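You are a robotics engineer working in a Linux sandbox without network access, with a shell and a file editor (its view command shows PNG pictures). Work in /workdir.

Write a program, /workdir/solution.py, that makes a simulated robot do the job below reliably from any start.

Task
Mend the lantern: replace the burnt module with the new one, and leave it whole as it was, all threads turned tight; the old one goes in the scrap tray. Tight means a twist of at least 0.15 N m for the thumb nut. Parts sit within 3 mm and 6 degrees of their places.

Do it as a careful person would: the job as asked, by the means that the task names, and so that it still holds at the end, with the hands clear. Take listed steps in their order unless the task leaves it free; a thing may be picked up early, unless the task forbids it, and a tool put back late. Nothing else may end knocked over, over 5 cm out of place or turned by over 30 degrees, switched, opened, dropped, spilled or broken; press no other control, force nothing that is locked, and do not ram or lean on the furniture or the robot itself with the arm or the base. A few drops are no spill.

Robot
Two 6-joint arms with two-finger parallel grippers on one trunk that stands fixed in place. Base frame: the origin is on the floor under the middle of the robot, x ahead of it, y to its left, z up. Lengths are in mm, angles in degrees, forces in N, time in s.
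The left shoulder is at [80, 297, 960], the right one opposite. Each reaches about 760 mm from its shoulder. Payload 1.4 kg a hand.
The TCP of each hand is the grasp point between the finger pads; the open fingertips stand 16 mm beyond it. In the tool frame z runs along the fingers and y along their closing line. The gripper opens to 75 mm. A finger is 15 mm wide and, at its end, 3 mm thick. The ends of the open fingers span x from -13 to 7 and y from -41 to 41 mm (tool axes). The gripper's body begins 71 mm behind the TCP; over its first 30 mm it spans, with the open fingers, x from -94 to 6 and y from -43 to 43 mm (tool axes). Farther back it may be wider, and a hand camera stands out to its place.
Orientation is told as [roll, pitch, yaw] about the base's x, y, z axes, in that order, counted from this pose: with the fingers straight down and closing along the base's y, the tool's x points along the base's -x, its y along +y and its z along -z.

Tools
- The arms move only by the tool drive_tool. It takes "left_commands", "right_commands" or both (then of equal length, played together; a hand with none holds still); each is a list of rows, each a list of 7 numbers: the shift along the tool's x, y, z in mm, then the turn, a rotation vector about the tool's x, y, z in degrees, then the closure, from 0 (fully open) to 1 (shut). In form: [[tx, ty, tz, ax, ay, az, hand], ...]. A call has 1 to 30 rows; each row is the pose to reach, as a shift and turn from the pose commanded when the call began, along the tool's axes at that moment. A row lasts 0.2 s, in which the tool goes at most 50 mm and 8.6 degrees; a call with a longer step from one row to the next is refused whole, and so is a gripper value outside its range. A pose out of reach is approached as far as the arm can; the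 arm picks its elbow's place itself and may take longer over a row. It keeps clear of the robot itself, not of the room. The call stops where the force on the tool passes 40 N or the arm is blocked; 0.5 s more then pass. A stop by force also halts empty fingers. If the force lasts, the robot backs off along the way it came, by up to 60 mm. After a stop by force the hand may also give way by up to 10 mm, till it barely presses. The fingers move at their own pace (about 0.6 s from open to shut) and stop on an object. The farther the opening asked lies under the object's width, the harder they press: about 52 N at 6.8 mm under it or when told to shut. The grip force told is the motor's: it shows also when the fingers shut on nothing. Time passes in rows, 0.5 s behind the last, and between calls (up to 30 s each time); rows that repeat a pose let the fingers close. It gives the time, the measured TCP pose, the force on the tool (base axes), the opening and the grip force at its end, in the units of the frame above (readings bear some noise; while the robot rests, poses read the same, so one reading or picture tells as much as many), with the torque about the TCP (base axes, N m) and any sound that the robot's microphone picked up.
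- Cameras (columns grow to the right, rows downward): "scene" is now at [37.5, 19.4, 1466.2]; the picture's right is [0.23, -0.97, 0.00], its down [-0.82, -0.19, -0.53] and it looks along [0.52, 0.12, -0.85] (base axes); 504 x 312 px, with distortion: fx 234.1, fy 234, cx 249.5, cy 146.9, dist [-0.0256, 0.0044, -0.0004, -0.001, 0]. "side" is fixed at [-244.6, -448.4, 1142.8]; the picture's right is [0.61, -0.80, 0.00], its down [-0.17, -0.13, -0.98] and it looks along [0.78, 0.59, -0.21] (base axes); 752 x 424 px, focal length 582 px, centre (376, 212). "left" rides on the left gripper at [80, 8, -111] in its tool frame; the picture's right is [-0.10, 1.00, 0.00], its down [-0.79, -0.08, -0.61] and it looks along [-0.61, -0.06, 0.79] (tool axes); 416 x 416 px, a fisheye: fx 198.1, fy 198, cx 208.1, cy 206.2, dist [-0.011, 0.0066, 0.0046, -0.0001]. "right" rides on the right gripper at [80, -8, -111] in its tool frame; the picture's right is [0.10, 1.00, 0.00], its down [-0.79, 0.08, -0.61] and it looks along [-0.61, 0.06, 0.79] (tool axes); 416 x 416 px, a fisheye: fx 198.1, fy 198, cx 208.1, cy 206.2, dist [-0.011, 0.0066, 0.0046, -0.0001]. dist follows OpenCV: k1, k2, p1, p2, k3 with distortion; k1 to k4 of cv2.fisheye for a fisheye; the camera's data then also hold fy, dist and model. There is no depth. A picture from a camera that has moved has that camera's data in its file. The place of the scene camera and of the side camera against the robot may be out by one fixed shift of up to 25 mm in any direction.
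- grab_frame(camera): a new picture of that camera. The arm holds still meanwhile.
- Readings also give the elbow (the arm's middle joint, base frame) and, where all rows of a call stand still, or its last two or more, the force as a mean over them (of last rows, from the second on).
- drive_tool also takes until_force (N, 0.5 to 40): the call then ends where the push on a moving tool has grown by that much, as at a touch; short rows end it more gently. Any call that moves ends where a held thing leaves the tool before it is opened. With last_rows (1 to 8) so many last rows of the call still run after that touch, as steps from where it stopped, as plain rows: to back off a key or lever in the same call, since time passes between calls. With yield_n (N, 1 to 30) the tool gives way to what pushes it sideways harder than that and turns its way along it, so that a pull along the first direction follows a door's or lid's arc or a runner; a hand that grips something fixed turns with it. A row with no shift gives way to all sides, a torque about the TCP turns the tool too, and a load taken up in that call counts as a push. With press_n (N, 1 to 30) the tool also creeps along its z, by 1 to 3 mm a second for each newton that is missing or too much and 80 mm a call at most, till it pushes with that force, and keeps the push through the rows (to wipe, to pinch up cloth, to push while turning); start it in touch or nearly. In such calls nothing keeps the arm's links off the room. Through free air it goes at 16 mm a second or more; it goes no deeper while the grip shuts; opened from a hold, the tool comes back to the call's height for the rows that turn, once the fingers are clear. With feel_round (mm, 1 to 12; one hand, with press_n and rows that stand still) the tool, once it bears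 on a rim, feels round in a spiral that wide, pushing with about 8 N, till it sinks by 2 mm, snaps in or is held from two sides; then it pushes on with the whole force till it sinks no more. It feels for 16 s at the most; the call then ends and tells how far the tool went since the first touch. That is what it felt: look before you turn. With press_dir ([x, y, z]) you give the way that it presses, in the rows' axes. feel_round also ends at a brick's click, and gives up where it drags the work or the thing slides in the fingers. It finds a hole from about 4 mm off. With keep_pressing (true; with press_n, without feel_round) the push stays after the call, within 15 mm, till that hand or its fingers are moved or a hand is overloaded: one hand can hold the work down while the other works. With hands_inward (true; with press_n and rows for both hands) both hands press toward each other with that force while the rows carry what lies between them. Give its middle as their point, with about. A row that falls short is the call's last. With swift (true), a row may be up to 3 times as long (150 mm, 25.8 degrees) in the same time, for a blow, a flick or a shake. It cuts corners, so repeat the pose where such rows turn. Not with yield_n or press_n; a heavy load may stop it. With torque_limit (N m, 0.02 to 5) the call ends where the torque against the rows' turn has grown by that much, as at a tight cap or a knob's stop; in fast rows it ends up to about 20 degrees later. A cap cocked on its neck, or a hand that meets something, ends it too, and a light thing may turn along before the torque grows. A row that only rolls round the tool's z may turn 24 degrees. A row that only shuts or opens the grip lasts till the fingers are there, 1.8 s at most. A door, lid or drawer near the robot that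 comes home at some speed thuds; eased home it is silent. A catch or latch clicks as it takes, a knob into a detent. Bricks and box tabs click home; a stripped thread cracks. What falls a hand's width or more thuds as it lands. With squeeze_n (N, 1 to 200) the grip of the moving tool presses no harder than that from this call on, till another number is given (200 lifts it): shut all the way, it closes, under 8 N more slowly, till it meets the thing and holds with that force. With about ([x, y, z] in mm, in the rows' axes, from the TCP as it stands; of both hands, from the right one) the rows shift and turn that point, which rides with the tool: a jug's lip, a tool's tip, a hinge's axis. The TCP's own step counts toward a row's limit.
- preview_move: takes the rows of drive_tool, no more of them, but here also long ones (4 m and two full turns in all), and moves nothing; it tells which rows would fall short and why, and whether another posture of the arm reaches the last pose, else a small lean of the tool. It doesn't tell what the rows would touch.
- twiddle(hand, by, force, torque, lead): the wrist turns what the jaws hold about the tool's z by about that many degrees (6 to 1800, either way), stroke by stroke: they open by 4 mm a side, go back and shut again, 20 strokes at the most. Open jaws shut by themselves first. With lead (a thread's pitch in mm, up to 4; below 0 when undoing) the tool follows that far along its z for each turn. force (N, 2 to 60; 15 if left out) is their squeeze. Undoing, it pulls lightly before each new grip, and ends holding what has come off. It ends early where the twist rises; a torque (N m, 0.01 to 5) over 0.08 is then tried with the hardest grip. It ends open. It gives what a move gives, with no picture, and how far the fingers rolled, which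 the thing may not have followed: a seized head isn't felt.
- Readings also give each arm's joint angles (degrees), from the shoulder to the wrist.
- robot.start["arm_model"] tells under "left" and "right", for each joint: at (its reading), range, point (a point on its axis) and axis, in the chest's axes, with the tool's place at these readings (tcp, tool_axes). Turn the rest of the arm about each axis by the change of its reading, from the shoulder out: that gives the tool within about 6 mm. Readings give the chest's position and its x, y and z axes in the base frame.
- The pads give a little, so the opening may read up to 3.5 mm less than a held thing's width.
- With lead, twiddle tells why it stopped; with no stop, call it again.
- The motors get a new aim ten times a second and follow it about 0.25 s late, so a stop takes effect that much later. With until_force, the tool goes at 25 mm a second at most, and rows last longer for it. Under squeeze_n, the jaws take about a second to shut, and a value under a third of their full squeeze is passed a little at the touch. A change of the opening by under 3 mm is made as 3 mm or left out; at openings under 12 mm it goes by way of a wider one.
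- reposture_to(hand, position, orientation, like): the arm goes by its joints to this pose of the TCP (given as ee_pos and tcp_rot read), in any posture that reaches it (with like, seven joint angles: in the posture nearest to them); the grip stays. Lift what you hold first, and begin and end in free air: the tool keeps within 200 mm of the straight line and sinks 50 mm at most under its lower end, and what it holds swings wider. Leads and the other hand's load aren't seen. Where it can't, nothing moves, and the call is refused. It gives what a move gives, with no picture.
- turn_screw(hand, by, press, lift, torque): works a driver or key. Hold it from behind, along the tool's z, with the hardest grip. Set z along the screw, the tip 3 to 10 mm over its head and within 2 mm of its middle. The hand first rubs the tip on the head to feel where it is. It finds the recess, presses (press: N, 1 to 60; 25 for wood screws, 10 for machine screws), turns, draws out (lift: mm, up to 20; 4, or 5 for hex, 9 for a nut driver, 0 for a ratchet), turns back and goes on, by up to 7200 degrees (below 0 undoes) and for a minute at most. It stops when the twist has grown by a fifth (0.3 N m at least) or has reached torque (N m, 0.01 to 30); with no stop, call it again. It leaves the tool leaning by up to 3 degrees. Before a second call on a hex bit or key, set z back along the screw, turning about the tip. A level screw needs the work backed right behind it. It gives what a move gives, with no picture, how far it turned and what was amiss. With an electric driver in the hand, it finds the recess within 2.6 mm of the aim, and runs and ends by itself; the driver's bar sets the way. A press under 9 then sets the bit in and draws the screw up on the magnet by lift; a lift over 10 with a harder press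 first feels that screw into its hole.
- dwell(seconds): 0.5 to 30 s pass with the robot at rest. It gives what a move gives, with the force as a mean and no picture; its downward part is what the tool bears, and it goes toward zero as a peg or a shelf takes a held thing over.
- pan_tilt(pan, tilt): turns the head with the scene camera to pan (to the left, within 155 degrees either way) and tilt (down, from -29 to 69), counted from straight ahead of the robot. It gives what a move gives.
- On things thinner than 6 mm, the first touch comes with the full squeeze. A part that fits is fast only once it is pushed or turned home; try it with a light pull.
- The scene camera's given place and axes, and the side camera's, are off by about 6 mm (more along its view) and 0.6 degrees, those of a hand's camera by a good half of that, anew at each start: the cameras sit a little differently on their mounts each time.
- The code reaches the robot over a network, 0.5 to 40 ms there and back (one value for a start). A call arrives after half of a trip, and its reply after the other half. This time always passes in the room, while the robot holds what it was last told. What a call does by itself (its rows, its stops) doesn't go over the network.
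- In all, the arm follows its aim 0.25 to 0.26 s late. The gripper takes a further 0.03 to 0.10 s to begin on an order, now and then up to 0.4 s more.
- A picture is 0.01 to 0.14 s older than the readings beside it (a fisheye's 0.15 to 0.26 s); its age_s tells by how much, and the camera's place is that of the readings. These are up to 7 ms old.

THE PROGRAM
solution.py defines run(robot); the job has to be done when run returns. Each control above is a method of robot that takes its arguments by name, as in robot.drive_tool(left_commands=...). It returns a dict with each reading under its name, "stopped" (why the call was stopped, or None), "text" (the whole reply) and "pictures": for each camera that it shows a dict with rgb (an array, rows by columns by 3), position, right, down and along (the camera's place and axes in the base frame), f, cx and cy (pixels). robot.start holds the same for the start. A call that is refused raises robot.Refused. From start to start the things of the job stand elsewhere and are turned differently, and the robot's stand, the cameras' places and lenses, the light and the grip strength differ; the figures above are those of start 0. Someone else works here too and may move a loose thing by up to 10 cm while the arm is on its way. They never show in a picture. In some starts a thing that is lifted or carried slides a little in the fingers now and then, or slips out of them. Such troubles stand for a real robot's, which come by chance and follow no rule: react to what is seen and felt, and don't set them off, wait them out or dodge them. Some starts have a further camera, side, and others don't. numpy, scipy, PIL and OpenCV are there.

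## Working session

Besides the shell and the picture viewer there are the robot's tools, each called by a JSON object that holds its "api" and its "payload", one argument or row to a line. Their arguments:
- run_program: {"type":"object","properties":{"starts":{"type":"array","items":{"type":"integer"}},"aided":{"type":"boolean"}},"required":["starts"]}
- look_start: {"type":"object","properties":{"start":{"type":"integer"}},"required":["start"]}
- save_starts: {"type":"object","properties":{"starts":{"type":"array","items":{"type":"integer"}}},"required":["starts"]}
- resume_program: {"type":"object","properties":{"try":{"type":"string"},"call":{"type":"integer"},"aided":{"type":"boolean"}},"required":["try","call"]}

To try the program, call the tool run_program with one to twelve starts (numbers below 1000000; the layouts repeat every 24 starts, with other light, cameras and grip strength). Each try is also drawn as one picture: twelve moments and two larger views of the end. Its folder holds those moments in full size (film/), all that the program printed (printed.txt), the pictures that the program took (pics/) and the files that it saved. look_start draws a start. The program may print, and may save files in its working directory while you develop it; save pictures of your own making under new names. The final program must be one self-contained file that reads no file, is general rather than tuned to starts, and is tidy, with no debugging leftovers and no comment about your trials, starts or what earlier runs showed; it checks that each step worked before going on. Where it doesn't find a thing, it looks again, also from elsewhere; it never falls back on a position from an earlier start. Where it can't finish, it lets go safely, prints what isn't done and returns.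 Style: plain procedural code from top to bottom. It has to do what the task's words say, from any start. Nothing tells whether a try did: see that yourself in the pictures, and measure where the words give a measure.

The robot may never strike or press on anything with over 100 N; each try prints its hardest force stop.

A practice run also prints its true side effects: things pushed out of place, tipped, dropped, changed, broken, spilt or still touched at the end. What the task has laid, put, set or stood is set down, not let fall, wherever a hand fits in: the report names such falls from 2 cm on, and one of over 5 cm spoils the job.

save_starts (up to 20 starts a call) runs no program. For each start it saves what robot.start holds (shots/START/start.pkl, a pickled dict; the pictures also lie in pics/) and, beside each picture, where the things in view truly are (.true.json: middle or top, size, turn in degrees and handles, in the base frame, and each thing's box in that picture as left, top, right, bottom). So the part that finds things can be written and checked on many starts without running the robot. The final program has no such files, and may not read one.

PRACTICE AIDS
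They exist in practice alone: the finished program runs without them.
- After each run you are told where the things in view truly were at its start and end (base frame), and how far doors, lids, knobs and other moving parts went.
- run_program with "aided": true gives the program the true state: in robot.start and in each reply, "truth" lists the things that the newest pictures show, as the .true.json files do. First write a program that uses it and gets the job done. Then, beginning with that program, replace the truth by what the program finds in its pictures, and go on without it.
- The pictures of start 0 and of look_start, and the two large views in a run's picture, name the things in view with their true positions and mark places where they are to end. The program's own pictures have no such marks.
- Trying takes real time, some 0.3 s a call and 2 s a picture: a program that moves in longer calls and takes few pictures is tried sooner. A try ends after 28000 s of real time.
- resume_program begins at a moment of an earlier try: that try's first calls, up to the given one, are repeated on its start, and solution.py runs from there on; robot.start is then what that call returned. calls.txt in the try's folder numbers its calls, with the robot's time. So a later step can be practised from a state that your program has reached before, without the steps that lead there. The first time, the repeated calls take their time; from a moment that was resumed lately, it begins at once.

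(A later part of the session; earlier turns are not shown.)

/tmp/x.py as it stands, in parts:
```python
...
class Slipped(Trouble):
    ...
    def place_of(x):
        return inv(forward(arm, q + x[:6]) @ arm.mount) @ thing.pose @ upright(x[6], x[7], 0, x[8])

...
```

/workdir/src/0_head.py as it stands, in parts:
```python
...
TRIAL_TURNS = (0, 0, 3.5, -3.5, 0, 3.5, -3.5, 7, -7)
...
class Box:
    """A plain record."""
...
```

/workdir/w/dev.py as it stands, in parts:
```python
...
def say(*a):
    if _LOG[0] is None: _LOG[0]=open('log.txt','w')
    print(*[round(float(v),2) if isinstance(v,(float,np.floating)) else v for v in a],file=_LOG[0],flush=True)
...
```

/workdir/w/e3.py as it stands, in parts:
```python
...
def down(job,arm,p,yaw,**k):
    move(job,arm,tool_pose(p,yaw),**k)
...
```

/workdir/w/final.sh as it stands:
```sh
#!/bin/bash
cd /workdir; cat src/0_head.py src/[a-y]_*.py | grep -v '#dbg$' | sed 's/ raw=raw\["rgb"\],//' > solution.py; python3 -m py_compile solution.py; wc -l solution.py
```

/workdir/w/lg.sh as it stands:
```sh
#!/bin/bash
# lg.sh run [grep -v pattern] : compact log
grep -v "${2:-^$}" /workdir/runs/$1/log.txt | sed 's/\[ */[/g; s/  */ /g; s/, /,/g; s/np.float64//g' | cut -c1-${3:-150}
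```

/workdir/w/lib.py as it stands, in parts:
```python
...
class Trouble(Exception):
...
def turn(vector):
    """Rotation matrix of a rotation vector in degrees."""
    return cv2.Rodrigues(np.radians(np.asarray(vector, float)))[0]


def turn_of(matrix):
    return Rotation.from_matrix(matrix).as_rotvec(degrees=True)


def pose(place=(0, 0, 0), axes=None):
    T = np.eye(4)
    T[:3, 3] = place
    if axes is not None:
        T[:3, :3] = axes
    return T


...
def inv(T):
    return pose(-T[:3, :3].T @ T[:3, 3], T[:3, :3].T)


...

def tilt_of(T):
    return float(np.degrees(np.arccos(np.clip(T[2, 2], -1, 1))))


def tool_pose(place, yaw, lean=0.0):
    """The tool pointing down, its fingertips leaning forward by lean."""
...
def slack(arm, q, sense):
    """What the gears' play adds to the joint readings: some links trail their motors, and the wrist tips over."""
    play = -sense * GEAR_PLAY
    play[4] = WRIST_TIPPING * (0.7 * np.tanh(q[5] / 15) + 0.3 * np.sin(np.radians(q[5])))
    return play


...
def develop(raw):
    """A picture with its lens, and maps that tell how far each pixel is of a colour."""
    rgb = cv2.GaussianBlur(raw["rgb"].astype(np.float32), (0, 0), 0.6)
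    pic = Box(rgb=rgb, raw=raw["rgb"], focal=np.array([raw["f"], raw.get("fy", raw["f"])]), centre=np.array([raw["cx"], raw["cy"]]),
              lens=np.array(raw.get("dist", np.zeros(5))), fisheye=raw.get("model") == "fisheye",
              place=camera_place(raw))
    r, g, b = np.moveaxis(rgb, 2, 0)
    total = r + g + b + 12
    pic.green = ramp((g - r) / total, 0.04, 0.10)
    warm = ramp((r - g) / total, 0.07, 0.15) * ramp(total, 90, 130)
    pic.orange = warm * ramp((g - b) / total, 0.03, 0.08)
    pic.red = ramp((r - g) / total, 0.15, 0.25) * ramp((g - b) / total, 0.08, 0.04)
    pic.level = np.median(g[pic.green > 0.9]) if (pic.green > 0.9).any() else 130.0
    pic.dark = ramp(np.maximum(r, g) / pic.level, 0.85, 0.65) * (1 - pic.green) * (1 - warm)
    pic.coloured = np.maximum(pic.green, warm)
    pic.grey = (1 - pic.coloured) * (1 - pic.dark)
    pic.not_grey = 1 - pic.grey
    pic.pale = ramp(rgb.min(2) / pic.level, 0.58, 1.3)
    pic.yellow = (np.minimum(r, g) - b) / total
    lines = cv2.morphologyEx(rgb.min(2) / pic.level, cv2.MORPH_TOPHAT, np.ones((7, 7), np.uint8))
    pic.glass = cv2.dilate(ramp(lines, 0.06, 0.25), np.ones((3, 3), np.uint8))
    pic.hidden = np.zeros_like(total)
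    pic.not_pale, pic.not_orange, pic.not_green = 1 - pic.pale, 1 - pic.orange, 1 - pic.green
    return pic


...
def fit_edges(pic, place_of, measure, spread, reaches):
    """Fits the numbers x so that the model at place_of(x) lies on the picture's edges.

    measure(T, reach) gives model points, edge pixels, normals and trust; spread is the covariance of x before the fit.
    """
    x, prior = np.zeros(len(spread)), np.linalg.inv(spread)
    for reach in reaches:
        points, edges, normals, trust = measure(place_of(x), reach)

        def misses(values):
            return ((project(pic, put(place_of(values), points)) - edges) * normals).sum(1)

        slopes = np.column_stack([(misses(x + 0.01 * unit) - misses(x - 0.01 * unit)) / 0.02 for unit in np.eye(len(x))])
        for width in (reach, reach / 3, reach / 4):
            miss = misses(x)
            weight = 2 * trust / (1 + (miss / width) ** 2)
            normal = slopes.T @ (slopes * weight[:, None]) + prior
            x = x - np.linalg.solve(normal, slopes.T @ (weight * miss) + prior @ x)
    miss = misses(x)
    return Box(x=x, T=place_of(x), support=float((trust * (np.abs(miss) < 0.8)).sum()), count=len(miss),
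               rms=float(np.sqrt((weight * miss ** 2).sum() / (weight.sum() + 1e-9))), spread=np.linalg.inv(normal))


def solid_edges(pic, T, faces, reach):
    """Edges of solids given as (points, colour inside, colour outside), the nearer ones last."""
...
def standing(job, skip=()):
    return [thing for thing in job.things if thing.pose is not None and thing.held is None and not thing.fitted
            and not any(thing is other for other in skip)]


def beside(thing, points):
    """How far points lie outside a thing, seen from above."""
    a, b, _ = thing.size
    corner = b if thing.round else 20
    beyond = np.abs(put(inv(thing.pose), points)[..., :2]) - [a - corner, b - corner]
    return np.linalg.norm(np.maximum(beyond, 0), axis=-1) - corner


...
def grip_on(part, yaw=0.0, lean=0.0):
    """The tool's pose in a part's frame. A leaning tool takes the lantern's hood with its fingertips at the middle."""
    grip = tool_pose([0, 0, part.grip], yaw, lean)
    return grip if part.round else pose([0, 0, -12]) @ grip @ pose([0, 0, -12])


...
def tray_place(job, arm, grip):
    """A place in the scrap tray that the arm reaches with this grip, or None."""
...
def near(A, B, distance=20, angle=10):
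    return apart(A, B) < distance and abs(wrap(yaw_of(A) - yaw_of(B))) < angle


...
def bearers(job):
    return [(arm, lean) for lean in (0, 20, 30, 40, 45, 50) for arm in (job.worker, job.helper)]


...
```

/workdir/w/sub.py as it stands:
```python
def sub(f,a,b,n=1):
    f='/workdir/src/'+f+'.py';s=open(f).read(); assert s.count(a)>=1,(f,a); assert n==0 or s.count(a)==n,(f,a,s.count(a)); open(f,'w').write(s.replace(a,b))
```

```bash
cd /workdir; cat src/g_nuts.py src/h_main.py; cat w/full.py; cat w/dev.py
```

```text
# ---------------------------------------------------------------- the thumb nuts
# A roll is the tool's turn from the middle of the wrist's range; a growing roll undoes a nut.

def nut_grip(job, nut, roll, lift=0.0):
    place = put(job.lantern.pose @ nut.seat, [0, 0, nut.grip + lift])
    return tool_pose(place, outward(job.worker, place) + roll)


def straddle(job, nut, roll):
    """Brings the open fingers down round a nut on its rod."""
    arm = job.worker
    if not job.holding:
        rest(job, job.helper)
    for _ in range(4):
        travel(job, arm, nut_grip(job, nut, roll, 35), nut.wide)
        if in_sight(job, arm, job.lantern, 5):
            if reach_for(job, arm, job.lantern, inv(job.lantern.pose) @ nut_grip(job, nut, roll), 20):
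                return
            rise(job, arm, 20)
    raise Trouble("a thumb nut could not be reached")


def swing(job, nut, start, end, width, pace=20.0):
    """Sets the fingers and then rolls the wrist about the nut, by pace degrees a row."""
    count, rate = int(abs(end - start) / pace) + 1, (width < nut.across) * PITCH / 360
    rolls = [start] * 3 + list(np.linspace(start, end, count + 1)[1:]) + [end]
    path = [nut_grip(job, nut, roll, rate * (roll - start)) for roll in rolls]
    follow(job, job.worker, path, width, swift=pace > 8)


def feels_nut(job, nut):
    """Whether the shut fingers hold the nut. If they miss it time after time, it is no longer on its rod."""
    nut.misses = 0 if abs(opening(job, job.worker) - nut.across) < 4 else nut.misses + 1
    if nut.misses > 2:
        nut.pose, nut.fitted, nut.lost, nut.misses = job.lantern.pose, False, True, 0
        dress_lantern(job)
        raise Trouble("a thumb nut is not on its rod")
    return not nut.misses


def turn_nut(job, nut, start, end, squeeze=SQUEEZE, pace=20.0):
    """One stroke with the fingers shut on the nut; it counts if they still hold the nut at its end."""
    swing(job, nut, start, end, nut.across - squeeze, pace)
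    if feels_nut(job, nut):
        nut.undone += (roll_of(job.worker, true_pose(job, job.worker)) - start) / 360
    nut.seat[2, 3] = np.clip(THREAD_FOOT + PITCH * nut.undone, THREAD_FOOT, THREAD_TOP)
    dress_lantern(job)
    nowrel(job)  #dbg


def swing_back(job, nut, roll):
    """Opens and rolls back for the next stroke; returns how far the lantern has turned meanwhile."""
    arm, before = job.worker, yaw_of(job.lantern.pose)
    start = roll_of(arm, true_pose(job, arm))
    gripping = opening(job, arm) > nut.across - 4
    if gripping:
        swing(job, nut, start, roll, nut.wide)
    if not (gripping and sight(job, arm, job.lantern, stray=2) and miss_of(job, arm, nut_grip(job, nut, roll)) < 7):
        rise(job, arm, 35)
        straddle(job, nut, roll)
    return wrap(yaw_of(job.lantern.pose) - before)


def hold_lantern(job):
    """The helper grips the nearer end of the hood, so that the lantern cannot turn along with a nut."""
    arm, lantern = job.helper, job.lantern
    known = lantern.pose
    for stage, go in enumerate((travel, move)):
        go(job, arm, holding_path(arm, lantern.pose)[stage], FULL_OPENING)
        if not spot(job, arm, lantern, 3):
            raise Trouble("the lantern is out of sight")
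    job.holding = move(job, arm, holding_path(arm, lantern.pose)[-1], step=15)
    set_grip(job, arm, lantern.across - 7)
    lantern.pose, lantern.seen_by = known, None
    if not job.holding or abs(opening(job, arm) - lantern.across) > 4:
        raise Trouble("the lantern could not be held")


def release_lantern(job):
    arm = job.helper
    set_grip(job, arm, FULL_OPENING)
    hand = true_pose(job, arm)
    move(job, arm, pose(-70 * hand[:3, 2] * [1, 1, 0.2]) @ hand, step=15)
    job.holding = False
    rest(job, arm)


def nearness(job, nut, T):
    """1 for the nut at the helper's end of a lantern at T, else -1."""
    return np.sign(nut.seat[0, 3] * holding_grip(job.helper, T)[0, 3])


def steady(job, nut):
    """Has the helper hold the lantern with this nut at the far end; returns the rolls that keep the hands apart."""
    goal = job.work_place @ upright(0, 0, 0, 180 * (nearness(job, nut, job.work_place) > 0))
    if not (near(job.lantern.pose, goal, 40, 15) and can_hold(job, job.lantern.pose, 10)):
        carry_lantern(job, lambda job: goal)
    place = put(job.lantern.pose, nut.seat[:3, 3])
    to_helper = wrap(bearing(job.lantern.pose[:3, 3] - place) - outward(job.worker, place))
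    middle = to_helper - 103 * np.sign(to_helper)
    travel(job, job.worker, nut_grip(job, nut, middle, 50), nut.wide)
    hold_lantern(job)
    return middle - HELD_SWING, middle + HELD_SWING


def part_hands(job, nut):
    set_grip(job, job.worker, nut.wide)
    rise(job, job.worker, 40)
    release_lantern(job)


def loosen(job, nut):
    """Undoes a nut that is too stiff to turn without the lantern turning along."""
    low, high = steady(job, nut)
    straddle(job, nut, low)
    for _ in range(4):
        turn_nut(job, nut, low, high, 12, 8.0)
        swing_back(job, nut, low)
    part_hands(job, nut)


def twist_at(job, nut, roll):
    """Rolls the wrist to there, and reads the torque against doing the nut up."""
    follow(job, job.worker, [nut_grip(job, nut, roll)] * 3)
    return job.reading[job.worker.side + "_wrist_torque"][2]


def tighten(job, nut):
    """Turns a nut step by step, in small steps once it bears, till the twist is well over the one asked for."""
    arm = job.worker
    if not nut.fitted:
        screw_on(job, nut)
    low, high = steady(job, nut)
    straddle(job, nut, high)
    idle, twist = np.mean([twist_at(job, nut, high - step) for step in (4, 8, 12, 16)]), 0.0
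    for _ in range(36):
        roll = roll_of(arm, true_pose(job, arm))
        set_grip(job, arm, nut.across - 12)
        while feels_nut(job, nut) and roll > low + 2 and miss_of(job, arm, nut_grip(job, nut, roll)) < 6:
            roll = max(roll - (16 if twist < BEARING_TWIST else 4), low)
            twist = twist_at(job, nut, roll) - idle
            say('TW', twist)  #dbg
            if twist > TIGHT_TWIST:
                nut.tight = True
                nowrel(job)  #dbg
                return part_hands(job, nut)
        nowrel(job)  #dbg
        swing_back(job, nut, high)
    raise Trouble("a thumb nut did not come tight")


def pulls_free(job, arm):
    """Draws the held nut up a little: a free one lets the hand rise, while the lantern's weight holds the soft arm down."""
    height = true_pose(job, arm)[2, 3]
    rise(job, arm, 15, 3)
    say('  FREE?', true_pose(job, arm)[2, 3] - height)  #dbg
    return true_pose(job, arm)[2, 3] - height > 10


def unscrew(job, nut):
    """Spins a loosened nut off its rod, and makes sure that the lantern stays behind."""
    arm = job.worker
    straddle(job, nut, -SWING)
    turn_nut(job, nut, -SWING, 30 - SWING, pace=8.0)
    nut.tight = False
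    if swing_back(job, nut, -SWING) > 15:
        rise(job, arm, 35)
        loosen(job, nut)
        straddle(job, nut, -SWING)
    for _ in range(22):
        turn_nut(job, nut, -SWING, SWING)
        if nut.undone > THREAD_TURNS + 0.3 and close_on(job, arm, nut, job.lantern.pose @ nut.seat):
            if pulls_free(job, arm):
                return lift(job, arm, OVER_RODS)
            move(job, arm, nut_grip(job, nut, SWING), step=3)
            leave_fitted(job)
        swing_back(job, nut, -SWING)
    raise Trouble("a thumb nut did not come off")


def screw_on(job, nut):
    """Sets a nut on its rod and spins it down till it almost bears on the hood."""
    arm = job.worker
    if nut.fitted:
        straddle(job, nut, SWING)
    else:
        nut.undone, nut.seat[2, 3] = THREAD_TURNS, THREAD_TOP
        fetch(job, nut)
        put_in(job, [tool_yaw(inv(job.lantern.pose) @ nut_grip(job, nut, SWING)) - tool_yaw(inv(nut.held))])
        arm.load, nut.held, nut.fitted = None, None, True
    for _ in range(12):
        turn_nut(job, nut, SWING, -SWING)
        if swing_back(job, nut, SWING) < -20 or nut.undone < 0.45:
            break
    rise(job, arm, 35)


# ---------------------------------------------------------------- the job

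def bring_near(job):
    """Takes the lantern to where both arms reach it, and shows it to the helper."""
    carry_lantern(job, work_place)
    job.work_place = job.lantern.pose
    inspect(job, job.helper, job.lantern)
    job.lantern.pose, job.lantern.seen_by = job.work_place, None


def put_back(job):
    carry_lantern(job, lambda job: job.home)


def remove(job, part):
    if part.fitted:
        unscrew(job, part) if part in job.nuts else take_out(job, part)
    if job.worker.load:
        park(job, job.worker)


def discard(job):
    if job.burnt.fitted:
        take_out(job, job.burnt, MODULE_LEAN)
    scrap(job)


def in_its_seat(job, arm, part):
    """Whether the hand's camera shows a part at its place in the lantern."""
    pic = look(job, arm)
    start = inv(pic.place) @ job.lantern.pose @ part.seat
    fit = fit_edges(pic, lambda x: start @ pose(x[:3], turn(x[3:])), lambda T, reach: solid_edges(pic, T, part.faces, reach),
                    np.diag([1.5, 1.5, 1.5, 1, 1, 1]) ** 2, (5, 4, 2.5))
    say('  SEAT?', part.name, fit.x, fit.support)  #dbg
    return fit.support > 0.7 * part.enough and np.linalg.norm(fit.x[:3]) < SEATED


def seek_dropped(job, part):
    """Finds a part that has slipped: back in the lantern, or on the bench."""
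    if part is not job.lantern and beside(job.lantern, part.pose[:3, 3]) < 10:
        part.fitted = inspect(job, job.worker, job.lantern) and in_its_seat(job, job.worker, part)
        dress_lantern(job)
    if not part.fitted and not inspect(job, nearer_arm(job, part), part):
        locate(job, part, views(job))
    part.lost = False


def free_hands(job):
    """Sets down what the hands still hold, notes what they have lost, and lifts them clear."""
    for arm in (job.worker, job.helper):
        part = arm.load
        if part:
            place = true_pose(job, arm) @ part.held
            part.pose, part.seen_by = upright(*place[:2, 3], BENCH, yaw_of(place)), None
        if part and not holds(job, arm):
            part.lost = True
        elif part is job.lantern:
            set_down(job, arm, part.pose)
        elif part:
            rise_to(job, arm, OVER_RODS + part.grip)
            park(job, arm)
        if job.holding and arm is job.helper:
            release_lantern(job)
        elif not arm.resting:
            let_go(job, arm, min(opening(job, arm) + 20, FULL_OPENING))
            rise_to(job, arm, 170)


def persist(job, step, *arguments):
    """Does a step of the job; after a trouble it takes stock and tries the step again."""
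    for tries_left in (3, 2, 1, 0):
        try:
            if tries_left < 3:
                free_hands(job)
                for part in [thing for thing in job.things if thing.lost]:
                    seek_dropped(job, part)
            return step(job, *arguments)
        except (Trouble, job.robot.Refused) as trouble:
            print(f"Trouble: {trouble}.")
            troubled(job, trouble)  #dbg
            if not tries_left:
                raise


def mend(job):
    persist(job, survey)
    persist(job, bring_near)
    for part in (*job.nuts, job.hood, job.globe, job.reflector):
        persist(job, remove, part)
    persist(job, discard)
    for part in (job.module, job.reflector, job.globe, job.hood):
        persist(job, refit, part)
    for nut in job.nuts:
        persist(job, screw_on, nut)
    for nut in sorted(job.nuts, key=lambda nut: nearness(job, nut, job.lantern.pose)):
        persist(job, tighten, nut)
    persist(job, put_back)


def left_undone(job):
    undone = [f"the {part.name} is not in its place" for part in (job.module, job.reflector, job.globe, job.hood, *job.nuts)
              if not part.fitted]
    undone += ["a thumb nut is not tight" for nut in job.nuts if nut.fitted and not nut.tight]
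    undone += ["the burnt module is not in the scrap tray"] * (not job.scrapped)
    return undone + ["the lantern is not back where it stood"] * (job.home is not None and not near(job.lantern.pose, job.home, 30))


def begin(robot):
    job = Box(robot=robot, reading=robot.start, head_shift=np.zeros(3), room=np.ones(GRID.shape[:2]),
              clutter=np.zeros(GRID.shape[:2]), home=None, holding=False, scrapped=False)
    job.worker, job.helper = job.arms = [make_arm(job, side) for side in ("left", "right")]
    make_things(job)
    return job


def run(robot):
    job = begin(robot)
    for stage in (mend, free_hands, lambda job: rest(job, job.worker), lambda job: rest(job, job.helper)):
        try:
            stage(job)
        except (Trouble, robot.Refused) as trouble:
            print(f"Given up: {trouble}.")
    undone = left_undone(job)
    print("Not done: " + "; ".join(undone) + "." if undone else "The lantern is mended.")
import traceback
_persist=persist;_ST=[0];_begin=begin;_run=run;_J=[None]
def troubled(job,e):
    say("TROUBLE",repr(e),[(f.name,f.lineno) for f in traceback.extract_tb(e.__traceback__)][1:]);nowall(job)
def persist(job,step,*a):
    _ST[0]+=1
    if _ST[0]<=SKIP: return
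    if _ST[0]>UNTIL: raise KeyboardInterrupt
    say('STEP',_ST[0],step.__name__,[getattr(x,'name',getattr(x,'__name__','')) for x in a],'t',job.reading.get('t'))
    _persist(job,step,*a);nowall(job);save_state(job,'s%d'%_ST[0])
def begin(robot):
    if RESUME:
        job=load_state(robot,RESUME,'s%d'%SKIP);_LOG[1]=CALL;job.reading=dict(job.reading,**{k:v for k,v in robot.start.items() if k!='pictures'})
    else: job=_begin(robot)
    _J[0]=job;return job
def run(robot):
    try: _run(robot);say('FAIL' if left_undone(_J[0]) else 'DONE',_J[0].reading['t'],left_undone(_J[0]))
    except KeyboardInterrupt: say('UNTIL')
    except Exception as e: say("CRASH",repr(e),[(f.name,f.lineno) for f in traceback.extract_tb(e.__traceback__)][4:]);print('CRASH step',_ST[0],repr(e)[:150])
# development helpers, appended to the library for experiments
import pickle, time, os
np.set_printoptions(precision=2,suppress=True,linewidth=190)
_LOG=[None,0,0]
def say(*a):
    if _LOG[0] is None: _LOG[0]=open('log.txt','w')
    print(*[round(float(v),2) if isinstance(v,(float,np.floating)) else v for v in a],file=_LOG[0],flush=True)
def trace(job,arm,rows):
    r=job.reading;h=arm.side;_LOG[1]+=1
    extra=[l for l in r['text'].split('\n') if not l.startswith(('left_','right_','t:','chest','head','left joints','right joints'))]
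    T=true_pose(job,arm)
    say('  .',_LOG[1],'t',r['t'],len(rows),h[0],T[:3,3].round(1),round(tool_yaw(T),1),'F',r[h+'_ft_force'],r[h+'_wrist_torque'],'o',r[h+'_opening'],r[h+'_grasp_force'],extra or '')
def keep(job,arm,reply,pic):
    _LOG[1]+=1;_LOG[2]=_LOG[1];job.truth=reply.get('truth',[])
    os.makedirs('k',exist_ok=True);pic.n=_LOG[1]
    pickle.dump(dict(raw=list(reply['pictures'].values())[0],truth=job.truth,reading=_pack(job.reading,{}),arm=arm and vars(_pack(arm,{})),things={t.name+str(i):(t.pose,t.held,t.fitted) for i,t in enumerate(job.things)},place=pic.place,tool=getattr(pic,'tool',None),width=getattr(pic,'width',None)),open('k/%03d.pkl'%_LOG[1],'wb'))
def truth(job,*names):
    for t in job.truth:
        if t['name'] in names and 'centre' in t: say('      TRUE',t['name'],t['centre'],t['yaw'],t['tilt'],t['foot_top_z'])
def _pack(o,memo):
    import types
    if isinstance(o,Box) or isinstance(o,types.SimpleNamespace):
        if id(o) not in memo:
            memo[id(o)]=n=types.SimpleNamespace() if isinstance(o,Box) else Box()
            vars(n).update({k:_pack(v,memo) for k,v in vars(o).items() if k!='robot'})
        return memo[id(o)]
    return [_pack(v,memo) for v in o] if isinstance(o,list) else {k:v for k,v in o.items() if k!='pictures'} if isinstance(o,dict) else o
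def save_state(job,name='state'):
    pickle.dump(vars(_pack(job,{})),open('%s.pkl'%name,'wb'));say('STATE',name,'after call',_LOG[1])
def load_state(robot,run,name='state'):
    import types
    job=_pack(types.SimpleNamespace(**pickle.load(open(f'/workdir/runs/{run}/{name}.pkl','rb'))),{});job.robot=robot;return job
def now(job,*names):
    job.truth=job.reading.get('truth',[])
    say('      NOW',*['%s %s %s t%s f%s;'%(t['name'][-6:],','.join(str(int(v)) for v in t['centre']),int(t['yaw']),t['tilt'],int(t['foot_top_z'][0])) for t in job.truth if t['name'] in names and 'centre' in t])
def load_pic_state(robot,run,n):
    d=pickle.load(open(f'/workdir/runs/{run}/k/%03d.pkl'%n,'rb'));_LOG[1]=n
    return Box(robot=robot,reading=d['reading'],arm=Box(**d['arm']))
def seen(job,arm,thing,pic,fit,start):
    if job is not None: say('  SEE',getattr(pic,'n',0),getattr(thing,'name',''),'rms',fit.rms,'sup',int(fit.support),'/',fit.count,'dq',fit.x[:6],'dW',fit.x[6:],'->',(start@upright(fit.x[6],fit.x[7],0,fit.x[8]))[:2,3].round(1),round(yaw_of(start)+fit.x[8],1))
def seen_held(job,arm,part,pic,fit):
    if job is not None:
        H=arm.mount@fit.T;say('  HELD',getattr(pic,'n',0),part.name,'rms',fit.rms,'sup',int(fit.support),'/',fit.count,'dx',fit.x,'at',H[:3,3].round(1),'tilt',round(180-tilt_of(H),1))
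NAMES={'new module':['new module'],'burnt module':['burnt module'],'hood':['lantern hood'],'globe':['lantern globe'],'reflector':['cone reflector'],'thumb nut':['thumb nut'],'lantern':['lantern base']}
def count_call(): _LOG[1]+=1
def nowrel(job):
    T={}
    for t in job.reading.get('truth',[]):
        if 'centre' in t: T.setdefault(t['name'],[]).append(t)
    if 'lantern base' not in T: return
    b=T['lantern base'][0];h=T.get('lantern hood',[b])[0]
    say('   REL base',b['centre'][:2],b['yaw'],b['tilt'],'hood',h['foot_top_z'],h['tilt'],'nuts',[(n['centre'][:2],wrap(n['yaw']-b['yaw']),n['foot_top_z'][0]) for n in T.get('thumb nut',[]) if n['foot_top_z'][0]>800])
def nowall(job): now(job,*sum(NAMES.values(),[]),'scrap tray')
```

```bash
cd /workdir; ls runs | tail -15; ls runs/048_start101; cat w/sl.py | head -30; python3 w/sl.py 048; for s in 101 104 106 103; do echo $s; grep "NOW" runs/048_start$s/log.txt | sed -n '1p;$p'; done; du -sh runs; df -h /workdir | tail -1
```

```text
047_start89
047_start90
047_start94
048_start100
048_start101
048_start102
048_start103
048_start104
048_start106
048_start65
048_start95
048_start96
048_start97
048_start98
048_start99
calls.txt
film
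film.png
k
log.txt
pics
printed.txt
s1.pkl
s10.pkl
s11.pkl
s12.pkl
s13.pkl
s14.pkl
s15.pkl
s16.pkl
s17.pkl
s2.pkl
s3.pkl
s4.pkl
s5.pkl
s6.pkl
s7.pkl
s8.pkl
s9.pkl
solution.py
import re,sys,glob,numpy as np
for d in sorted(sum((glob.glob(f'runs/{r}_start*') for r in sys.argv[1:]),[])):
    out=[];last={}
    for l in open(d+'/log.txt'):
        m=re.match(r'\s+HELD (\d+) (.*) rms (\S+) sup (\d+) / (\d+) dx \[(.*?)\] at \[(.*?)\] tilt (\S+)',l)
        if not m: continue
        n,name,rms,sup=m[1],m[2],float(m[3]),int(m[4]);dx=np.array(m[6].split(),float)
        if np.linalg.norm(dx[:3])>2.2 or (rms>.75 and name!='globe'): out.append('%s:%s(%d,%s)'%(n,name[-6:],sup,dx[[0,2,4]].round(1)))
    print(d[5:],*out)
048_start100 219:module(48,[ 0.4 -2.2  1.2])
048_start101
048_start102 131:mb nut(21,[2.4 0.9 0.4]) 161:globe(40,[ 1.6 -2.3 -1.4])
048_start103 160:globe(38,[ 2.4 -2.1 -0.8]) 304:globe(45,[ 1.2 -1.9  0.9])
048_start104
048_start106 230:module(48,[ 0.4 -2.4  0.8])
048_start65 292:globe(68,[ 2.1 -0.9 -0.7])
048_start95 121:mb nut(19,[ 3.3 -0.2  0. ])
048_start96 290:globe(24,[ 2.1  0.7 -2.7]) 292:globe(20,[ 4.2 -2.   0.6])
048_start97 233:module(45,[ 1.  -2.1 -1.1]) 341:hood(88,[-0.4  2.6  2.2])
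048_start98 81:mb nut(20,[2.4 0.2 0.1])
048_start99 191:module(37,[-1.6  1.7  0.6])
101
      NOW n base 487,50,804 -62 t0 f740; module 582,242,760 156 t0 f740; lector 487,50,811 -62 t0 f803;  globe 487,50,818 -62 t0 f786; n hood 487,50,860 -62 t0 f844; mb nut 465,91,863 -62 t0 f856; mb nut 509,8,863 -62 t0 f856; module 487,50,812 -62 t0 f792;
      NOW n base 484,42,804 -64 t0 f740; module 485,42,812 116 t0 f792; lector 485,42,811 -62 t0 f803;  globe 484,41,818 -63 t0 f786; n hood 484,42,860 -64 t0 f844; mb nut 463,84,863 -44 t0 f856; mb nut 505,-1,863 -53 t0 f856; module 618,-149,764 -67 t0 f744; p tray 615,-170,753 -90 t0 f740;
104
      NOW n base 316,-106,804 -114 t0 f740; module 526,229,760 111 t0 f740; lector 316,-106,811 -114 t0 f803;  globe 316,-106,818 -114 t0 f786; n hood 316,-106,860 -114 t0 f844; mb nut 335,-63,863 -114 t0 f856; mb nut 297,-149,863 -114 t0 f856; module 316,-106,812 -114 t0 f792;
      NOW n base 308,-119,804 -116 t0 f740; module 309,-119,812 64 t0 f792; lector 309,-119,811 67 t0 f803;  globe 308,-119,818 -113 t0 f786; n hood 308,-119,860 -116 t0 f844; mb nut 329,-77,863 -69 t0 f856; mb nut 287,-161,863 -103 t0 f856; module 540,41,764 -29 t0 f744; p tray 536,43,753 -73 t0 f740;
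106
      NOW n base 456,-72,804 -85 t0 f740; module 565,202,760 45 t0 f740; lector 456,-72,811 -85 t0 f803;  globe 456,-72,818 -85 t0 f786; n hood 456,-72,860 -85 t0 f844; mb nut 451,-25,863 -85 t0 f856; mb nut 460,-119,863 -85 t0 f856; module 456,-72,812 -85 t0 f792;
      NOW n base 439,-85,804 -87 t0 f740; module 439,-85,812 93 t0 f792; lector 439,-85,811 -86 t0 f803;  globe 439,-85,818 -133 t0 f786; n hood 439,-85,860 -88 t0 f844; mb nut 437,-38,863 -73 t0 f856; mb nut 441,-132,863 -59 t0 f856; module 620,-71,764 -80 t0 f744; p tray 615,-70,753 -90 t0 f740;
103
      NOW n base 395,180,804 -110 t0 f740; module 658,299,760 -52 t0 f740; lector 395,180,811 -110 t0 f803;  globe 395,180,818 -110 t0 f786; n hood 395,180,860 -110 t0 f844; mb nut 411,225,863 -110 t0 f856; mb nut 379,136,863 -110 t0 f856; module 395,180,812 -110 t0 f792;
      NOW n base 395,183,804 -109 t0 f740; module 395,183,812 71 t0 f792; lector 395,184,811 -110 t0 f803;  globe 395,184,818 -109 t0 f786; n hood 395,184,860 -109 t0 f844; mb nut 411,228,863 -133 t0 f856; mb nut 380,139,863 -84 t0 f856; module 601,40,764 -24 t0 f744; p tray 605,39,753 101 t0 f740;
6.8G	runs
/dev/vda        252G  8.3G   73G  11% /
```

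```bash
cd /workdir; grep -n "out of reach" runs/048_start103/log.txt | cut -c1-600; cat runs/048_start103/printed.txt; cat w/st.sh; cat w/sub.py
```

```text
918:  . 603 t 924.7 3 l [397.7 221.5 874.9] 6.1 F [0.6, 0.3, 0.3] [0.01, 0.0, 0.06] o 43.6 0.1 ["left hand out of reach, approached as far as the arm can: row 1 (row 1: the arm can't take that pose from this posture; short by 0.0 mm and 4.0 degrees)"]
The lantern is mended.
#!/bin/bash
# st.sh run : one line per start
cd /workdir; for d in $(ls -d runs/$1_start* | sort -t t -k3 -n); do r=${d#runs/}; echo "== $r: $(w/lg.sh $r '^$' 230 | grep "^STEP\|^FAIL\|^DONE\|^TROUBLE\|^CRASH\|^WIGGLE\|^DRAWN\|^SLID\|left the tool\|short by\|stopped in" | awk '{if($1=="STEP"){if(t!="")printf "%d ",$NF-t; t=$NF; printf "%s:",$2} else if($1=="WIGGLE") printf "w"; else if($1=="DRAWN") printf "d"; else if($1=="SLID") printf "[slid %s]",$2; else if($1=="."){n=$2;sub(/.*o [0-9.]* [0-9.]* /,"");printf "<%s %s> ",n,substr($0,1,70)} else printf "<%s> ",$0}')"; done
def sub(f,a,b,n=1):
    f='/workdir/src/'+f+'.py';s=open(f).read(); assert s.count(a)>=1,(f,a); assert n==0 or s.count(a)==n,(f,a,s.count(a)); open(f,'w').write(s.replace(a,b))
```

```bash
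cd /workdir/w; python3 - <<'E'
from sub import sub
sub('0_head','"""Mends the lantern."""','''"""Mends the lantern.

The head's camera finds the lantern, the new module and the scrap tray. The lantern is carried to where both arms
reach it. One arm, the worker, takes off the thumb nuts, the hood, the globe and the reflector and stands them on the
bench, stands the burnt module in the tray, and builds the lantern up again round the new module. The other arm, the
helper, holds the lantern while the nuts are turned tight. Then the lantern goes back to where it stood.

The arms are soft and their readings a few millimetres out, so each grip and each fit is steered by the hand's camera:
outlines of the things are fitted to the picture, which corrects the thing's place and the arm's joint offsets together.

Lengths are in mm and angles in degrees; a pose is a 4 x 4 matrix.
"""''')
sub('h_main','''        except (Trouble, robot.Refused) as trouble:
            print(f"Given up: {trouble}.")
''','''        except Exception as trouble:
            crashed(job, trouble)  #dbg
            print(f"Given up: {trouble}.")
''')
E
cat >> dev.py <<'E'

def crashed(job,e):
    import traceback
    if not isinstance(e,(Trouble,job.robot.Refused)): say("CRASH",repr(e),[(f.name,f.lineno) for f in traceback.extract_tb(e.__traceback__)][1:])
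E
cd ..; w/final.sh; python3 - <<'E'
import ast,re,collections
src=open('/workdir/solution.py').read()
t=ast.parse(src)
names=[]
for n in t.body:
    if isinstance(n,(ast.FunctionDef,ast.ClassDef)): names.append(n.name)
    elif isinstance(n,ast.Assign):
        for x in ast.walk(n.targets[0]):
            if isinstance(x,ast.Name): names.append(x.id)
use=collections.Counter(x.id for x in ast.walk(t) if isinstance(x,ast.Name) and isinstance(x.ctx,ast.Load))
print('unused',[n for n in names if not use[n]])
print('dups',[n for n,c in collections.Counter(names).items() if c>1])
import builtins
loc=set(x.id for x in ast.walk(t) if isinstance(x,ast.Name) and isinstance(x.ctx,ast.Store))|set(a.arg for x in ast.walk(t) if isinstance(x,ast.arguments) for a in x.args+x.kwonlyargs+[y for y in (x.vararg,x.kwarg) if y])
print('undefined',[n for n in use if n not in names and n not in loc and not hasattr(builtins,n)])
# unused args and locals
for f in ast.walk(t):
    if isinstance(f,ast.FunctionDef):
        ld=set(x.id for x in ast.walk(f) if isinstance(x,ast.Name) and isinstance(x.ctx,ast.Load))
        st=set(x.id for x in ast.walk(f) if isinstance(x,ast.Name) and isinstance(x.ctx,ast.Store))|set(a.arg for a in f.args.args)
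        if st-ld-{'_'}: print(f.name,st-ld-{'_'})
# attributes stored but never loaded
S=set(x.attr for x in ast.walk(t) if isinstance(x,ast.Attribute) and isinstance(x.ctx,ast.Store))|set(k.arg for x in ast.walk(t) if isinstance(x,ast.Call) and getattr(x.func,'id','')=='Box' for k in x.keywords)
L=set(x.attr for x in ast.walk(t) if isinstance(x,ast.Attribute) and isinstance(x.ctx,ast.Load))
print('attrs',[a for a in S-L if f'"{a}"' not in src])
print('long',[(i+1,len(l)) for i,l in enumerate(src.split('\n')) if len(l)>120])
E
grep -n "say(\|dbg\|truth\|open(" solution.py
```

```text
1665 solution.py
unused ['tilt_of', 'run']
dups []
undefined ['np', 'misses', 'Rotation', 'cv2', 'chain', 'fit_from', 'trouble']
slack {'arm'}
attrs ['rms', 'count']
long [(32, 140), (33, 121), (499, 121), (638, 122), (746, 122), (749, 133), (821, 138), (889, 127), (1256, 122), (1334, 124), (1500, 124), (1575, 125), (1642, 124), (1646, 132)]
```

```bash
cd /workdir; for n in 32 33 499 638 746 749 821 889 1256 1334 1500 1575 1642 1646; do sed -n ${n}p solution.py; done; grep -n "slack(" src/*.py w/*.py | grep -v "w/lib.py" | cut -c1-150
```

```text
GRIPPER_EDGE = np.array([(5, y, -58) for y in range(-60, 61, 20)] + [(5, 90, -110), (60, 60, -200), (60, -60, -200), (5, -90, -110)], float)
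FINGER_HULL = np.array([(0, 2, 16), (5, 8, -11), (5, 23, -50), (-18, 2, 0), (-35, 4, -18), (-55, 6, -32), (-70, 10, -50),
        slopes = np.column_stack([(misses(x + 0.01 * unit) - misses(x - 0.01 * unit)) / 0.02 for unit in np.eye(len(x))])
        shown = [all(cv2.pointPolygonTest(other, pixel, True) < -2 for other in nearer) for pixel in pixels[few].tolist()]
    """By how much the module at T is turned, up to quarter turns: its pin holes lie under the gaps between its strips."""
    points = np.array([np.column_stack([7 * np.cos(angles), 7 * np.sin(angles), np.full(len(angles), z)]) for z in range(16, 31, 2)])
        if after is None or np.linalg.norm(after[:3, 3] - last[:3, 3]) > 40 or np.linalg.norm(turn_of((inv(last) @ after)[:3, :3])) > 8.4:
    return np.min([beside(thing, np.dstack([ways, 0 * ways[..., 0]])) for thing in standing(job, [part, job.lantern])], (0, 1))
    return np.array([radius * np.cos(2.4 * dip), radius * np.sin(2.4 * dip), keyed * TRIAL_TURNS[dip % len(TRIAL_TURNS)]])
        ways = [(taker, lean) for taker, lean in bearers(job) if tray_place(job, taker, grip_on(part, 0, lean)) is not None]
    """Draws the held nut up a little: a free one lets the hand rise, while the lantern's weight holds the soft arm down."""
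    fit = fit_edges(pic, lambda x: start @ pose(x[:3], turn(x[3:])), lambda T, reach: solid_edges(pic, T, part.faces, reach),
    undone = [f"the {part.name} is not in its place" for part in (job.module, job.reflector, job.globe, job.hood, *job.nuts)
    return undone + ["the lantern is not back where it stood"] * (job.home is not None and not near(job.lantern.pose, job.home, 30))
src/b_arm.py:77:def slack(arm, q, sense):
src/b_arm.py:86:    return q + arm.offset + slack(arm, q, arm.sense)
src/b_arm.py:154:        q = q - arm.offset - slack(arm, q, sense) + lead * JOINT_FRICTION + droop
w/e15.py:6:    poses=[forward(arm,q-arm.offset-slack(arm,q,-way)+arm.bias+arm.friction*way*(1 if i<2 else -1)) for i,q in enumerate(qs)]
```

```bash
cd /workdir/w; python3 - <<'E'
from sub import sub
sub('b_arm','def slack(arm, q, sense):','def slack(q, sense):')
sub('b_arm','slack(arm, q, arm.sense)','slack(q, arm.sense)')
sub('b_arm','slack(arm, q, sense) + lead','slack(q, sense) + lead')
sub('a_geo','''def tilt_of(T):
    return float(np.degrees(np.arccos(np.clip(T[2, 2], -1, 1))))


''','')
open('dev.py','a').write('\ndef tilt_of(T):\n    return float(np.degrees(np.arccos(np.clip(T[2, 2], -1, 1))))\n')
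sub('c_cam','''    miss = misses(x)
    return Box(x=x, T=place_of(x), support=float((trust * (np.abs(miss) < 0.8)).sum()), count=len(miss),
               rms=float(np.sqrt((weight * miss ** 2).sum() / (weight.sum() + 1e-9))), spread=np.linalg.inv(normal))
''','''    support = float((trust * (np.abs(misses(x)) < 0.8)).sum())
    return Box(x=x, T=place_of(x), support=support, count=len(miss), rms=float(np.sqrt((weight * misses(x) ** 2).sum() / (weight.sum() + 1e-9))), spread=np.linalg.inv(normal))  #dbg
    return Box(x=x, T=place_of(x), support=support, spread=np.linalg.inv(normal))
''')
sub('c_cam','''        slopes = np.column_stack([(misses(x + 0.01 * unit) - misses(x - 0.01 * unit)) / 0.02 for unit in np.eye(len(x))])
''','''        slopes = np.column_stack([(misses(x + step) - misses(x - step)) / 0.02 for step in 0.01 * np.eye(len(x))])
''')
sub('c_cam','''    pic = Box(rgb=rgb, raw=raw["rgb"], focal=np.array([raw["f"], raw.get("fy", raw["f"])]), centre=np.array([raw["cx"], raw["cy"]]),
''','''    pic = Box(rgb=rgb, raw=raw["rgb"], focal=np.array([raw["f"], raw.get("fy", raw["f"])]), centre=np.array([raw["cx"], raw["cy"]]),
''')
sub('d_see','''        shown = [all(cv2.pointPolygonTest(other, pixel, True) < -2 for other in nearer) for pixel in pixels[few].tolist()]
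''','''        shown = [all(cv2.pointPolygonTest(other, pixel, True) < -2 for other in nearer)
                 for pixel in pixels[few].tolist()]
''')
sub('d_see','''    """By how much the module at T is turned, up to quarter turns: its pin holes lie under the gaps between its strips."""''',
'''    """How far the module at T is turned, up to quarter turns: its pin holes lie under the gaps in its strips."""''')
sub('d_see','''    points = np.array([np.column_stack([7 * np.cos(angles), 7 * np.sin(angles), np.full(len(angles), z)]) for z in range(16, 31, 2)])
''','''    points = np.array([[(7 * np.cos(angle), 7 * np.sin(angle), z) for angle in angles] for z in range(16, 31, 2)])
''')
sub('e_plan','''        if after is None or np.linalg.norm(after[:3, 3] - last[:3, 3]) > 40 or np.linalg.norm(turn_of((inv(last) @ after)[:3, :3])) > 8.4:
''','''        gap = None if after is None else inv(last) @ after
        if gap is None or np.linalg.norm(gap[:3, 3]) > 40 or np.linalg.norm(turn_of(gap[:3, :3])) > 8.4:
''')
sub('e_plan','''    return np.min([beside(thing, np.dstack([ways, 0 * ways[..., 0]])) for thing in standing(job, [part, job.lantern])], (0, 1))
''','''    points = np.dstack([ways, np.zeros(ways.shape[:2])])
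    return np.min([beside(thing, points) for thing in standing(job, [part, job.lantern])], (0, 1))
''')
sub('f_handle','''    return np.array([radius * np.cos(2.4 * dip), radius * np.sin(2.4 * dip), keyed * TRIAL_TURNS[dip % len(TRIAL_TURNS)]])
''','''    twist = TRIAL_TURNS[dip % len(TRIAL_TURNS)] if keyed else 0
    return np.array([radius * np.cos(2.4 * dip), radius * np.sin(2.4 * dip), twist])
''')
sub('f_handle','''        ways = [(taker, lean) for taker, lean in bearers(job) if tray_place(job, taker, grip_on(part, 0, lean)) is not None]
''','''        ways = [(taker, lean) for taker, lean in bearers(job)
                if tray_place(job, taker, grip_on(part, 0, lean)) is not None]
''')
sub('g_nuts','''    """Draws the held nut up a little: a free one lets the hand rise, while the lantern's weight holds the soft arm down."""''',
'''    """Draws the held nut up a little: a free one lets the hand rise; the lantern's weight holds the soft arm down."""''')
sub('h_main','''    fit = fit_edges(pic, lambda x: start @ pose(x[:3], turn(x[3:])), lambda T, reach: solid_edges(pic, T, part.faces, reach),
''','''    fit = fit_edges(pic, lambda x: start @ pose(x[:3], turn(x[3:])),
                    lambda T, reach: solid_edges(pic, T, part.faces, reach),
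''')
sub('h_main','''    undone = [f"the {part.name} is not in its place" for part in (job.module, job.reflector, job.globe, job.hood, *job.nuts)
              if not part.fitted]
    undone += ["a thumb nut is not tight" for nut in job.nuts if nut.fitted and not nut.tight]
    undone += ["the burnt module is not in the scrap tray"] * (not job.scrapped)
    return undone + ["the lantern is not back where it stood"] * (job.home is not None and not near(job.lantern.pose, job.home, 30))
''','''    parts = (job.module, job.reflector, job.globe, job.hood, *job.nuts)
    undone = [f"the {part.name} is not in its place" for part in parts if not part.fitted]
    undone += ["a thumb nut is not tight" for nut in job.nuts if nut.fitted and not nut.tight]
    if not job.scrapped:
        undone.append("the burnt module is not in the scrap tray")
    if job.home is not None and not near(job.lantern.pose, job.home, 30):
        undone.append("the lantern is not back where it stood")
    return undone
''')
sub('0_head','''GRIPPER_EDGE = np.array([(5, y, -58) for y in range(-60, 61, 20)] + [(5, 90, -110), (60, 60, -200), (60, -60, -200), (5, -90, -110)], float)
FINGER_HULL = np.array([(0, 2, 16), (5, 8, -11), (5, 23, -50), (-18, 2, 0), (-35, 4, -18), (-55, 6, -32), (-70, 10, -50),
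                        (-35, 16, -50)], float)
''','''GRIPPER_EDGE = np.array([(5, y, -58) for y in range(-60, 61, 20)]
                        + [(5, 90, -110), (60, 60, -200), (60, -60, -200), (5, -90, -110)], float)
FINGER_HULL = np.array([(0, 2, 16), (5, 8, -11), (5, 23, -50), (-18, 2, 0), (-35, 4, -18), (-55, 6, -32),
                        (-70, 10, -50), (-35, 16, -50)], float)
''')
E
cat ../src/0_head.py
```

```text
"""Mends the lantern.

The head's camera finds the lantern, the new module and the scrap tray. The lantern is carried to where both arms
reach it. One arm, the worker, takes off the thumb nuts, the hood, the globe and the reflector and stands them on the
bench, stands the burnt module in the tray, and builds the lantern up again round the new module. The other arm, the
helper, holds the lantern while the nuts are turned tight. Then the lantern goes back to where it stood.

The arms are soft and their readings a few millimetres out, so each grip and each fit is steered by the hand's camera:
outlines of the things are fitted to the picture, which corrects the thing's place and the arm's joint offsets together.

Lengths are in mm and angles in degrees; a pose is a 4 x 4 matrix.
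"""
from itertools import chain

import cv2
import numpy as np
from scipy.spatial.transform import Rotation

BENCH = 740.0
CELL = 4.0
GRID = np.dstack(np.meshgrid(np.arange(100, 900, CELL), np.arange(-700, 700, CELL), indexing="ij"))
FINGERS_DOWN = np.diag([-1.0, 1.0, -1.0])
JOINTS = [0, 1, 3, 4, 5, 6]
JOINT_FRICTION = np.array([0.2, 0.7, 0.48, 0.38, 0.45, 0.4])
GEAR_PLAY = np.array([0.17, 0, 0, 0, 0.1, 0.25])
WIND_UP = np.array([1.0, -1.5, -1.2, 1.5, 2.0, 2.0])
WRIST_TIPPING, STRAIGHTEST_ELBOW = -0.5, 33.0
FULL_OPENING, SQUEEZE = 75.0, 5.0
RODS = (-47.0, 47.0)
FINGER = np.array([(-34.8, 1.2, -17.9), (-18.6, 0.1, 0.5), (-9.1, 0.1, 11.4), (-4.7, 0.0, 15.4), (4.5, 0.25, 16.0),
                   (5.5, 2.7, 15.9), (5.4, 7.65, -11.25), (5.2, 19.4, -38.7), (5.75, 23.55, -50.3)])
GRIPPER_EDGE = np.array([(5, y, -58) for y in range(-60, 61, 20)]
                        + [(5, 90, -110), (60, 60, -200), (60, -60, -200), (5, -90, -110)], float)
FINGER_HULL = np.array([(0, 2, 16), (5, 8, -11), (5, 23, -50), (-18, 2, 0), (-35, 4, -18), (-55, 6, -32),
                        (-70, 10, -50), (-35, 16, -50)], float)
HAND_HULL = np.array([(x, y, -71) for x in (-94, -60, -27, 6) for y in (15, 45)] + [(x, 22, -85) for x in (40, 75, 105)]
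                     + [(x, 40, z) for x in (-90, 10) for z in (-130, -190)] + [(100, 22, -130)], float)
CLUTTER_RANGE, CLUTTER_HEIGHT = 100.0, 120.0
PLATE_FRONT, PLATE_TOP = 160.0, 865.0
LANTERN_WEIGHT = 8.3
COMPLIANCE = np.array([0.7, 0.7, 0.7, 5.0, 5.0, 5.0])
MODULE_LEAN, HOLDING_LEAN = 20.0, 62.0
TRAY_FLOOR = 4.0
GLASS_DOUBT, SEATED = 3.2, 3.3
TRIAL_TURNS = (0, 0, 3.5, -3.5, 0, 3.5, -3.5, 7, -7)
HEADWAY, OVER_RODS = 60.0, 146.0
PITCH, THREAD_FOOT, THREAD_TOP, THREAD_TURNS = 1.0, 116.0, 122.0, 6.0
SWING, HELD_SWING = 106.0, 38.0
BEARING_TWIST, TIGHT_TWIST = 0.1, 0.4


class Box:
    """A plain record."""

    def __init__(self, **fields):
        vars(self).update(fields)


class Trouble(Exception):
    """The job cannot go on as planned."""
```

```bash
cd /workdir; python3 - <<'E'
s=open('src/0_head.py').read()
a=s.index('BENCH = 740.0');b=s.index('\n\nclass Box')
new='''# The bench: its height, the grid on which it is mapped, and what the hands keep away from.
BENCH = 740.0
CELL = 4.0
GRID = np.dstack(np.meshgrid(np.arange(100, 900, CELL), np.arange(-700, 700, CELL), indexing="ij"))
CLUTTER_RANGE, CLUTTER_HEIGHT = 100.0, 120.0
PLATE_FRONT, PLATE_TOP = 160.0, 865.0

# The arm: its six moving joints, how far each trails its command, and how far each yields (degrees per N m).
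FINGERS_DOWN = np.diag([-1.0, 1.0, -1.0])
JOINTS = [0, 1, 3, 4, 5, 6]
JOINT_FRICTION = np.array([0.2, 0.7, 0.48, 0.38, 0.45, 0.4])
GEAR_PLAY = np.array([0.17, 0, 0, 0, 0.1, 0.25])
WIND_UP = np.array([1.0, -1.5, -1.2, 1.5, 2.0, 2.0])
COMPLIANCE = np.array([0.7, 0.7, 0.7, 5.0, 5.0, 5.0])
WRIST_TIPPING, STRAIGHTEST_ELBOW = -0.5, 33.0

# The gripper, in the tool's frame: its outline as its own camera sees it, and points on its outside.
FULL_OPENING, SQUEEZE = 75.0, 5.0
FINGER = np.array([(-34.8, 1.2, -17.9), (-18.6, 0.1, 0.5), (-9.1, 0.1, 11.4), (-4.7, 0.0, 15.4), (4.5, 0.25, 16.0),
                   (5.5, 2.7, 15.9), (5.4, 7.65, -11.25), (5.2, 19.4, -38.7), (5.75, 23.55, -50.3)])
GRIPPER_EDGE = np.array([(5, y, -58) for y in range(-60, 61, 20)]
                        + [(5, 90, -110), (60, 60, -200), (60, -60, -200), (5, -90, -110)], float)
FINGER_HULL = np.array([(0, 2, 16), (5, 8, -11), (5, 23, -50), (-18, 2, 0), (-35, 4, -18), (-55, 6, -32),
                        (-70, 10, -50), (-35, 16, -50)], float)
HAND_HULL = np.array([(x, y, -71) for x in (-94, -60, -27, 6) for y in (15, 45)] + [(x, 22, -85) for x in (40, 75, 105)]
                     + [(x, 40, z) for x in (-90, 10) for z in (-130, -190)] + [(100, 22, -130)], float)

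# The lantern and the tray.
RODS = (-47.0, 47.0)
LANTERN_WEIGHT = 8.3
PITCH, THREAD_FOOT, THREAD_TOP, THREAD_TURNS = 1.0, 116.0, 122.0, 6.0
TRAY_FLOOR = 4.0

# The way of working: leans of the tool, heights of passing, tolerances, the wrist's strokes, and twists in N m.
MODULE_LEAN, HOLDING_LEAN = 20.0, 62.0
HEADWAY, OVER_RODS = 60.0, 146.0
GLASS_DOUBT, SEATED = 3.2, 3.3
TRIAL_TURNS = (0, 0, 3.5, -3.5, 0, 3.5, -3.5, 7, -7)
SWING, HELD_SWING = 106.0, 38.0
BEARING_TWIST, TIGHT_TWIST = 0.1, 0.4
'''
open('src/0_head.py','w').write(s[:a]+new+s[b:])
E
cat > w/lint.py <<'E'
import ast,re,collections,builtins
src=open('/workdir/solution.py').read()
t=ast.parse(src)
names=[]
for n in t.body:
    if isinstance(n,(ast.FunctionDef,ast.ClassDef)): names.append(n.name)
    elif isinstance(n,ast.Assign):
        for x in ast.walk(n.targets[0]):
            if isinstance(x,ast.Name): names.append(x.id)
use=collections.Counter(x.id for x in ast.walk(t) if isinstance(x,ast.Name) and isinstance(x.ctx,ast.Load))
print('unused',[n for n in names if not use[n]],'dups',[n for n,c in collections.Counter(names).items() if c>1])
loc=set(x.id for x in ast.walk(t) if isinstance(x,ast.Name) and isinstance(x.ctx,ast.Store))|set(a.arg for x in ast.walk(t) if isinstance(x,ast.arguments) for a in x.args+x.kwonlyargs+[y for y in (x.vararg,x.kwarg) if y])
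print('undefined',[n for n in use if n not in names and n not in loc and not hasattr(builtins,n)])
for f in ast.walk(t):
    if isinstance(f,ast.FunctionDef):
        ld=set(x.id for x in ast.walk(f) if isinstance(x,ast.Name) and isinstance(x.ctx,ast.Load))
        st=set(x.id for x in ast.walk(f) if isinstance(x,ast.Name) and isinstance(x.ctx,ast.Store))|set(a.arg for a in f.args.args)
        if st-ld-{'_'}: print(f.name,st-ld-{'_'})
S=set(x.attr for x in ast.walk(t) if isinstance(x,ast.Attribute) and isinstance(x.ctx,ast.Store))|set(k.arg for x in ast.walk(t) if isinstance(x,ast.Call) and getattr(x.func,'id','')=='Box' for k in x.keywords)
L=set(x.attr for x in ast.walk(t) if isinstance(x,ast.Attribute) and isinstance(x.ctx,ast.Load))
print('attrs',[a for a in S-L if f'"{a}"' not in src])
print('long',[(i+1,len(l)) for i,l in enumerate(src.split('\n')) if len(l)>120])
print('dbg',re.findall(r'say\(|dbg|truth|open\(',src))
E
w/final.sh; python3 w/lint.py; cp solution.py w/final_v1.py; sync
```

```text
1679 solution.py
unused ['run'] dups []
undefined ['np', 'Rotation', 'cv2', 'chain', 'misses', 'fit_from', 'trouble']
attrs []
long []
dbg []
```

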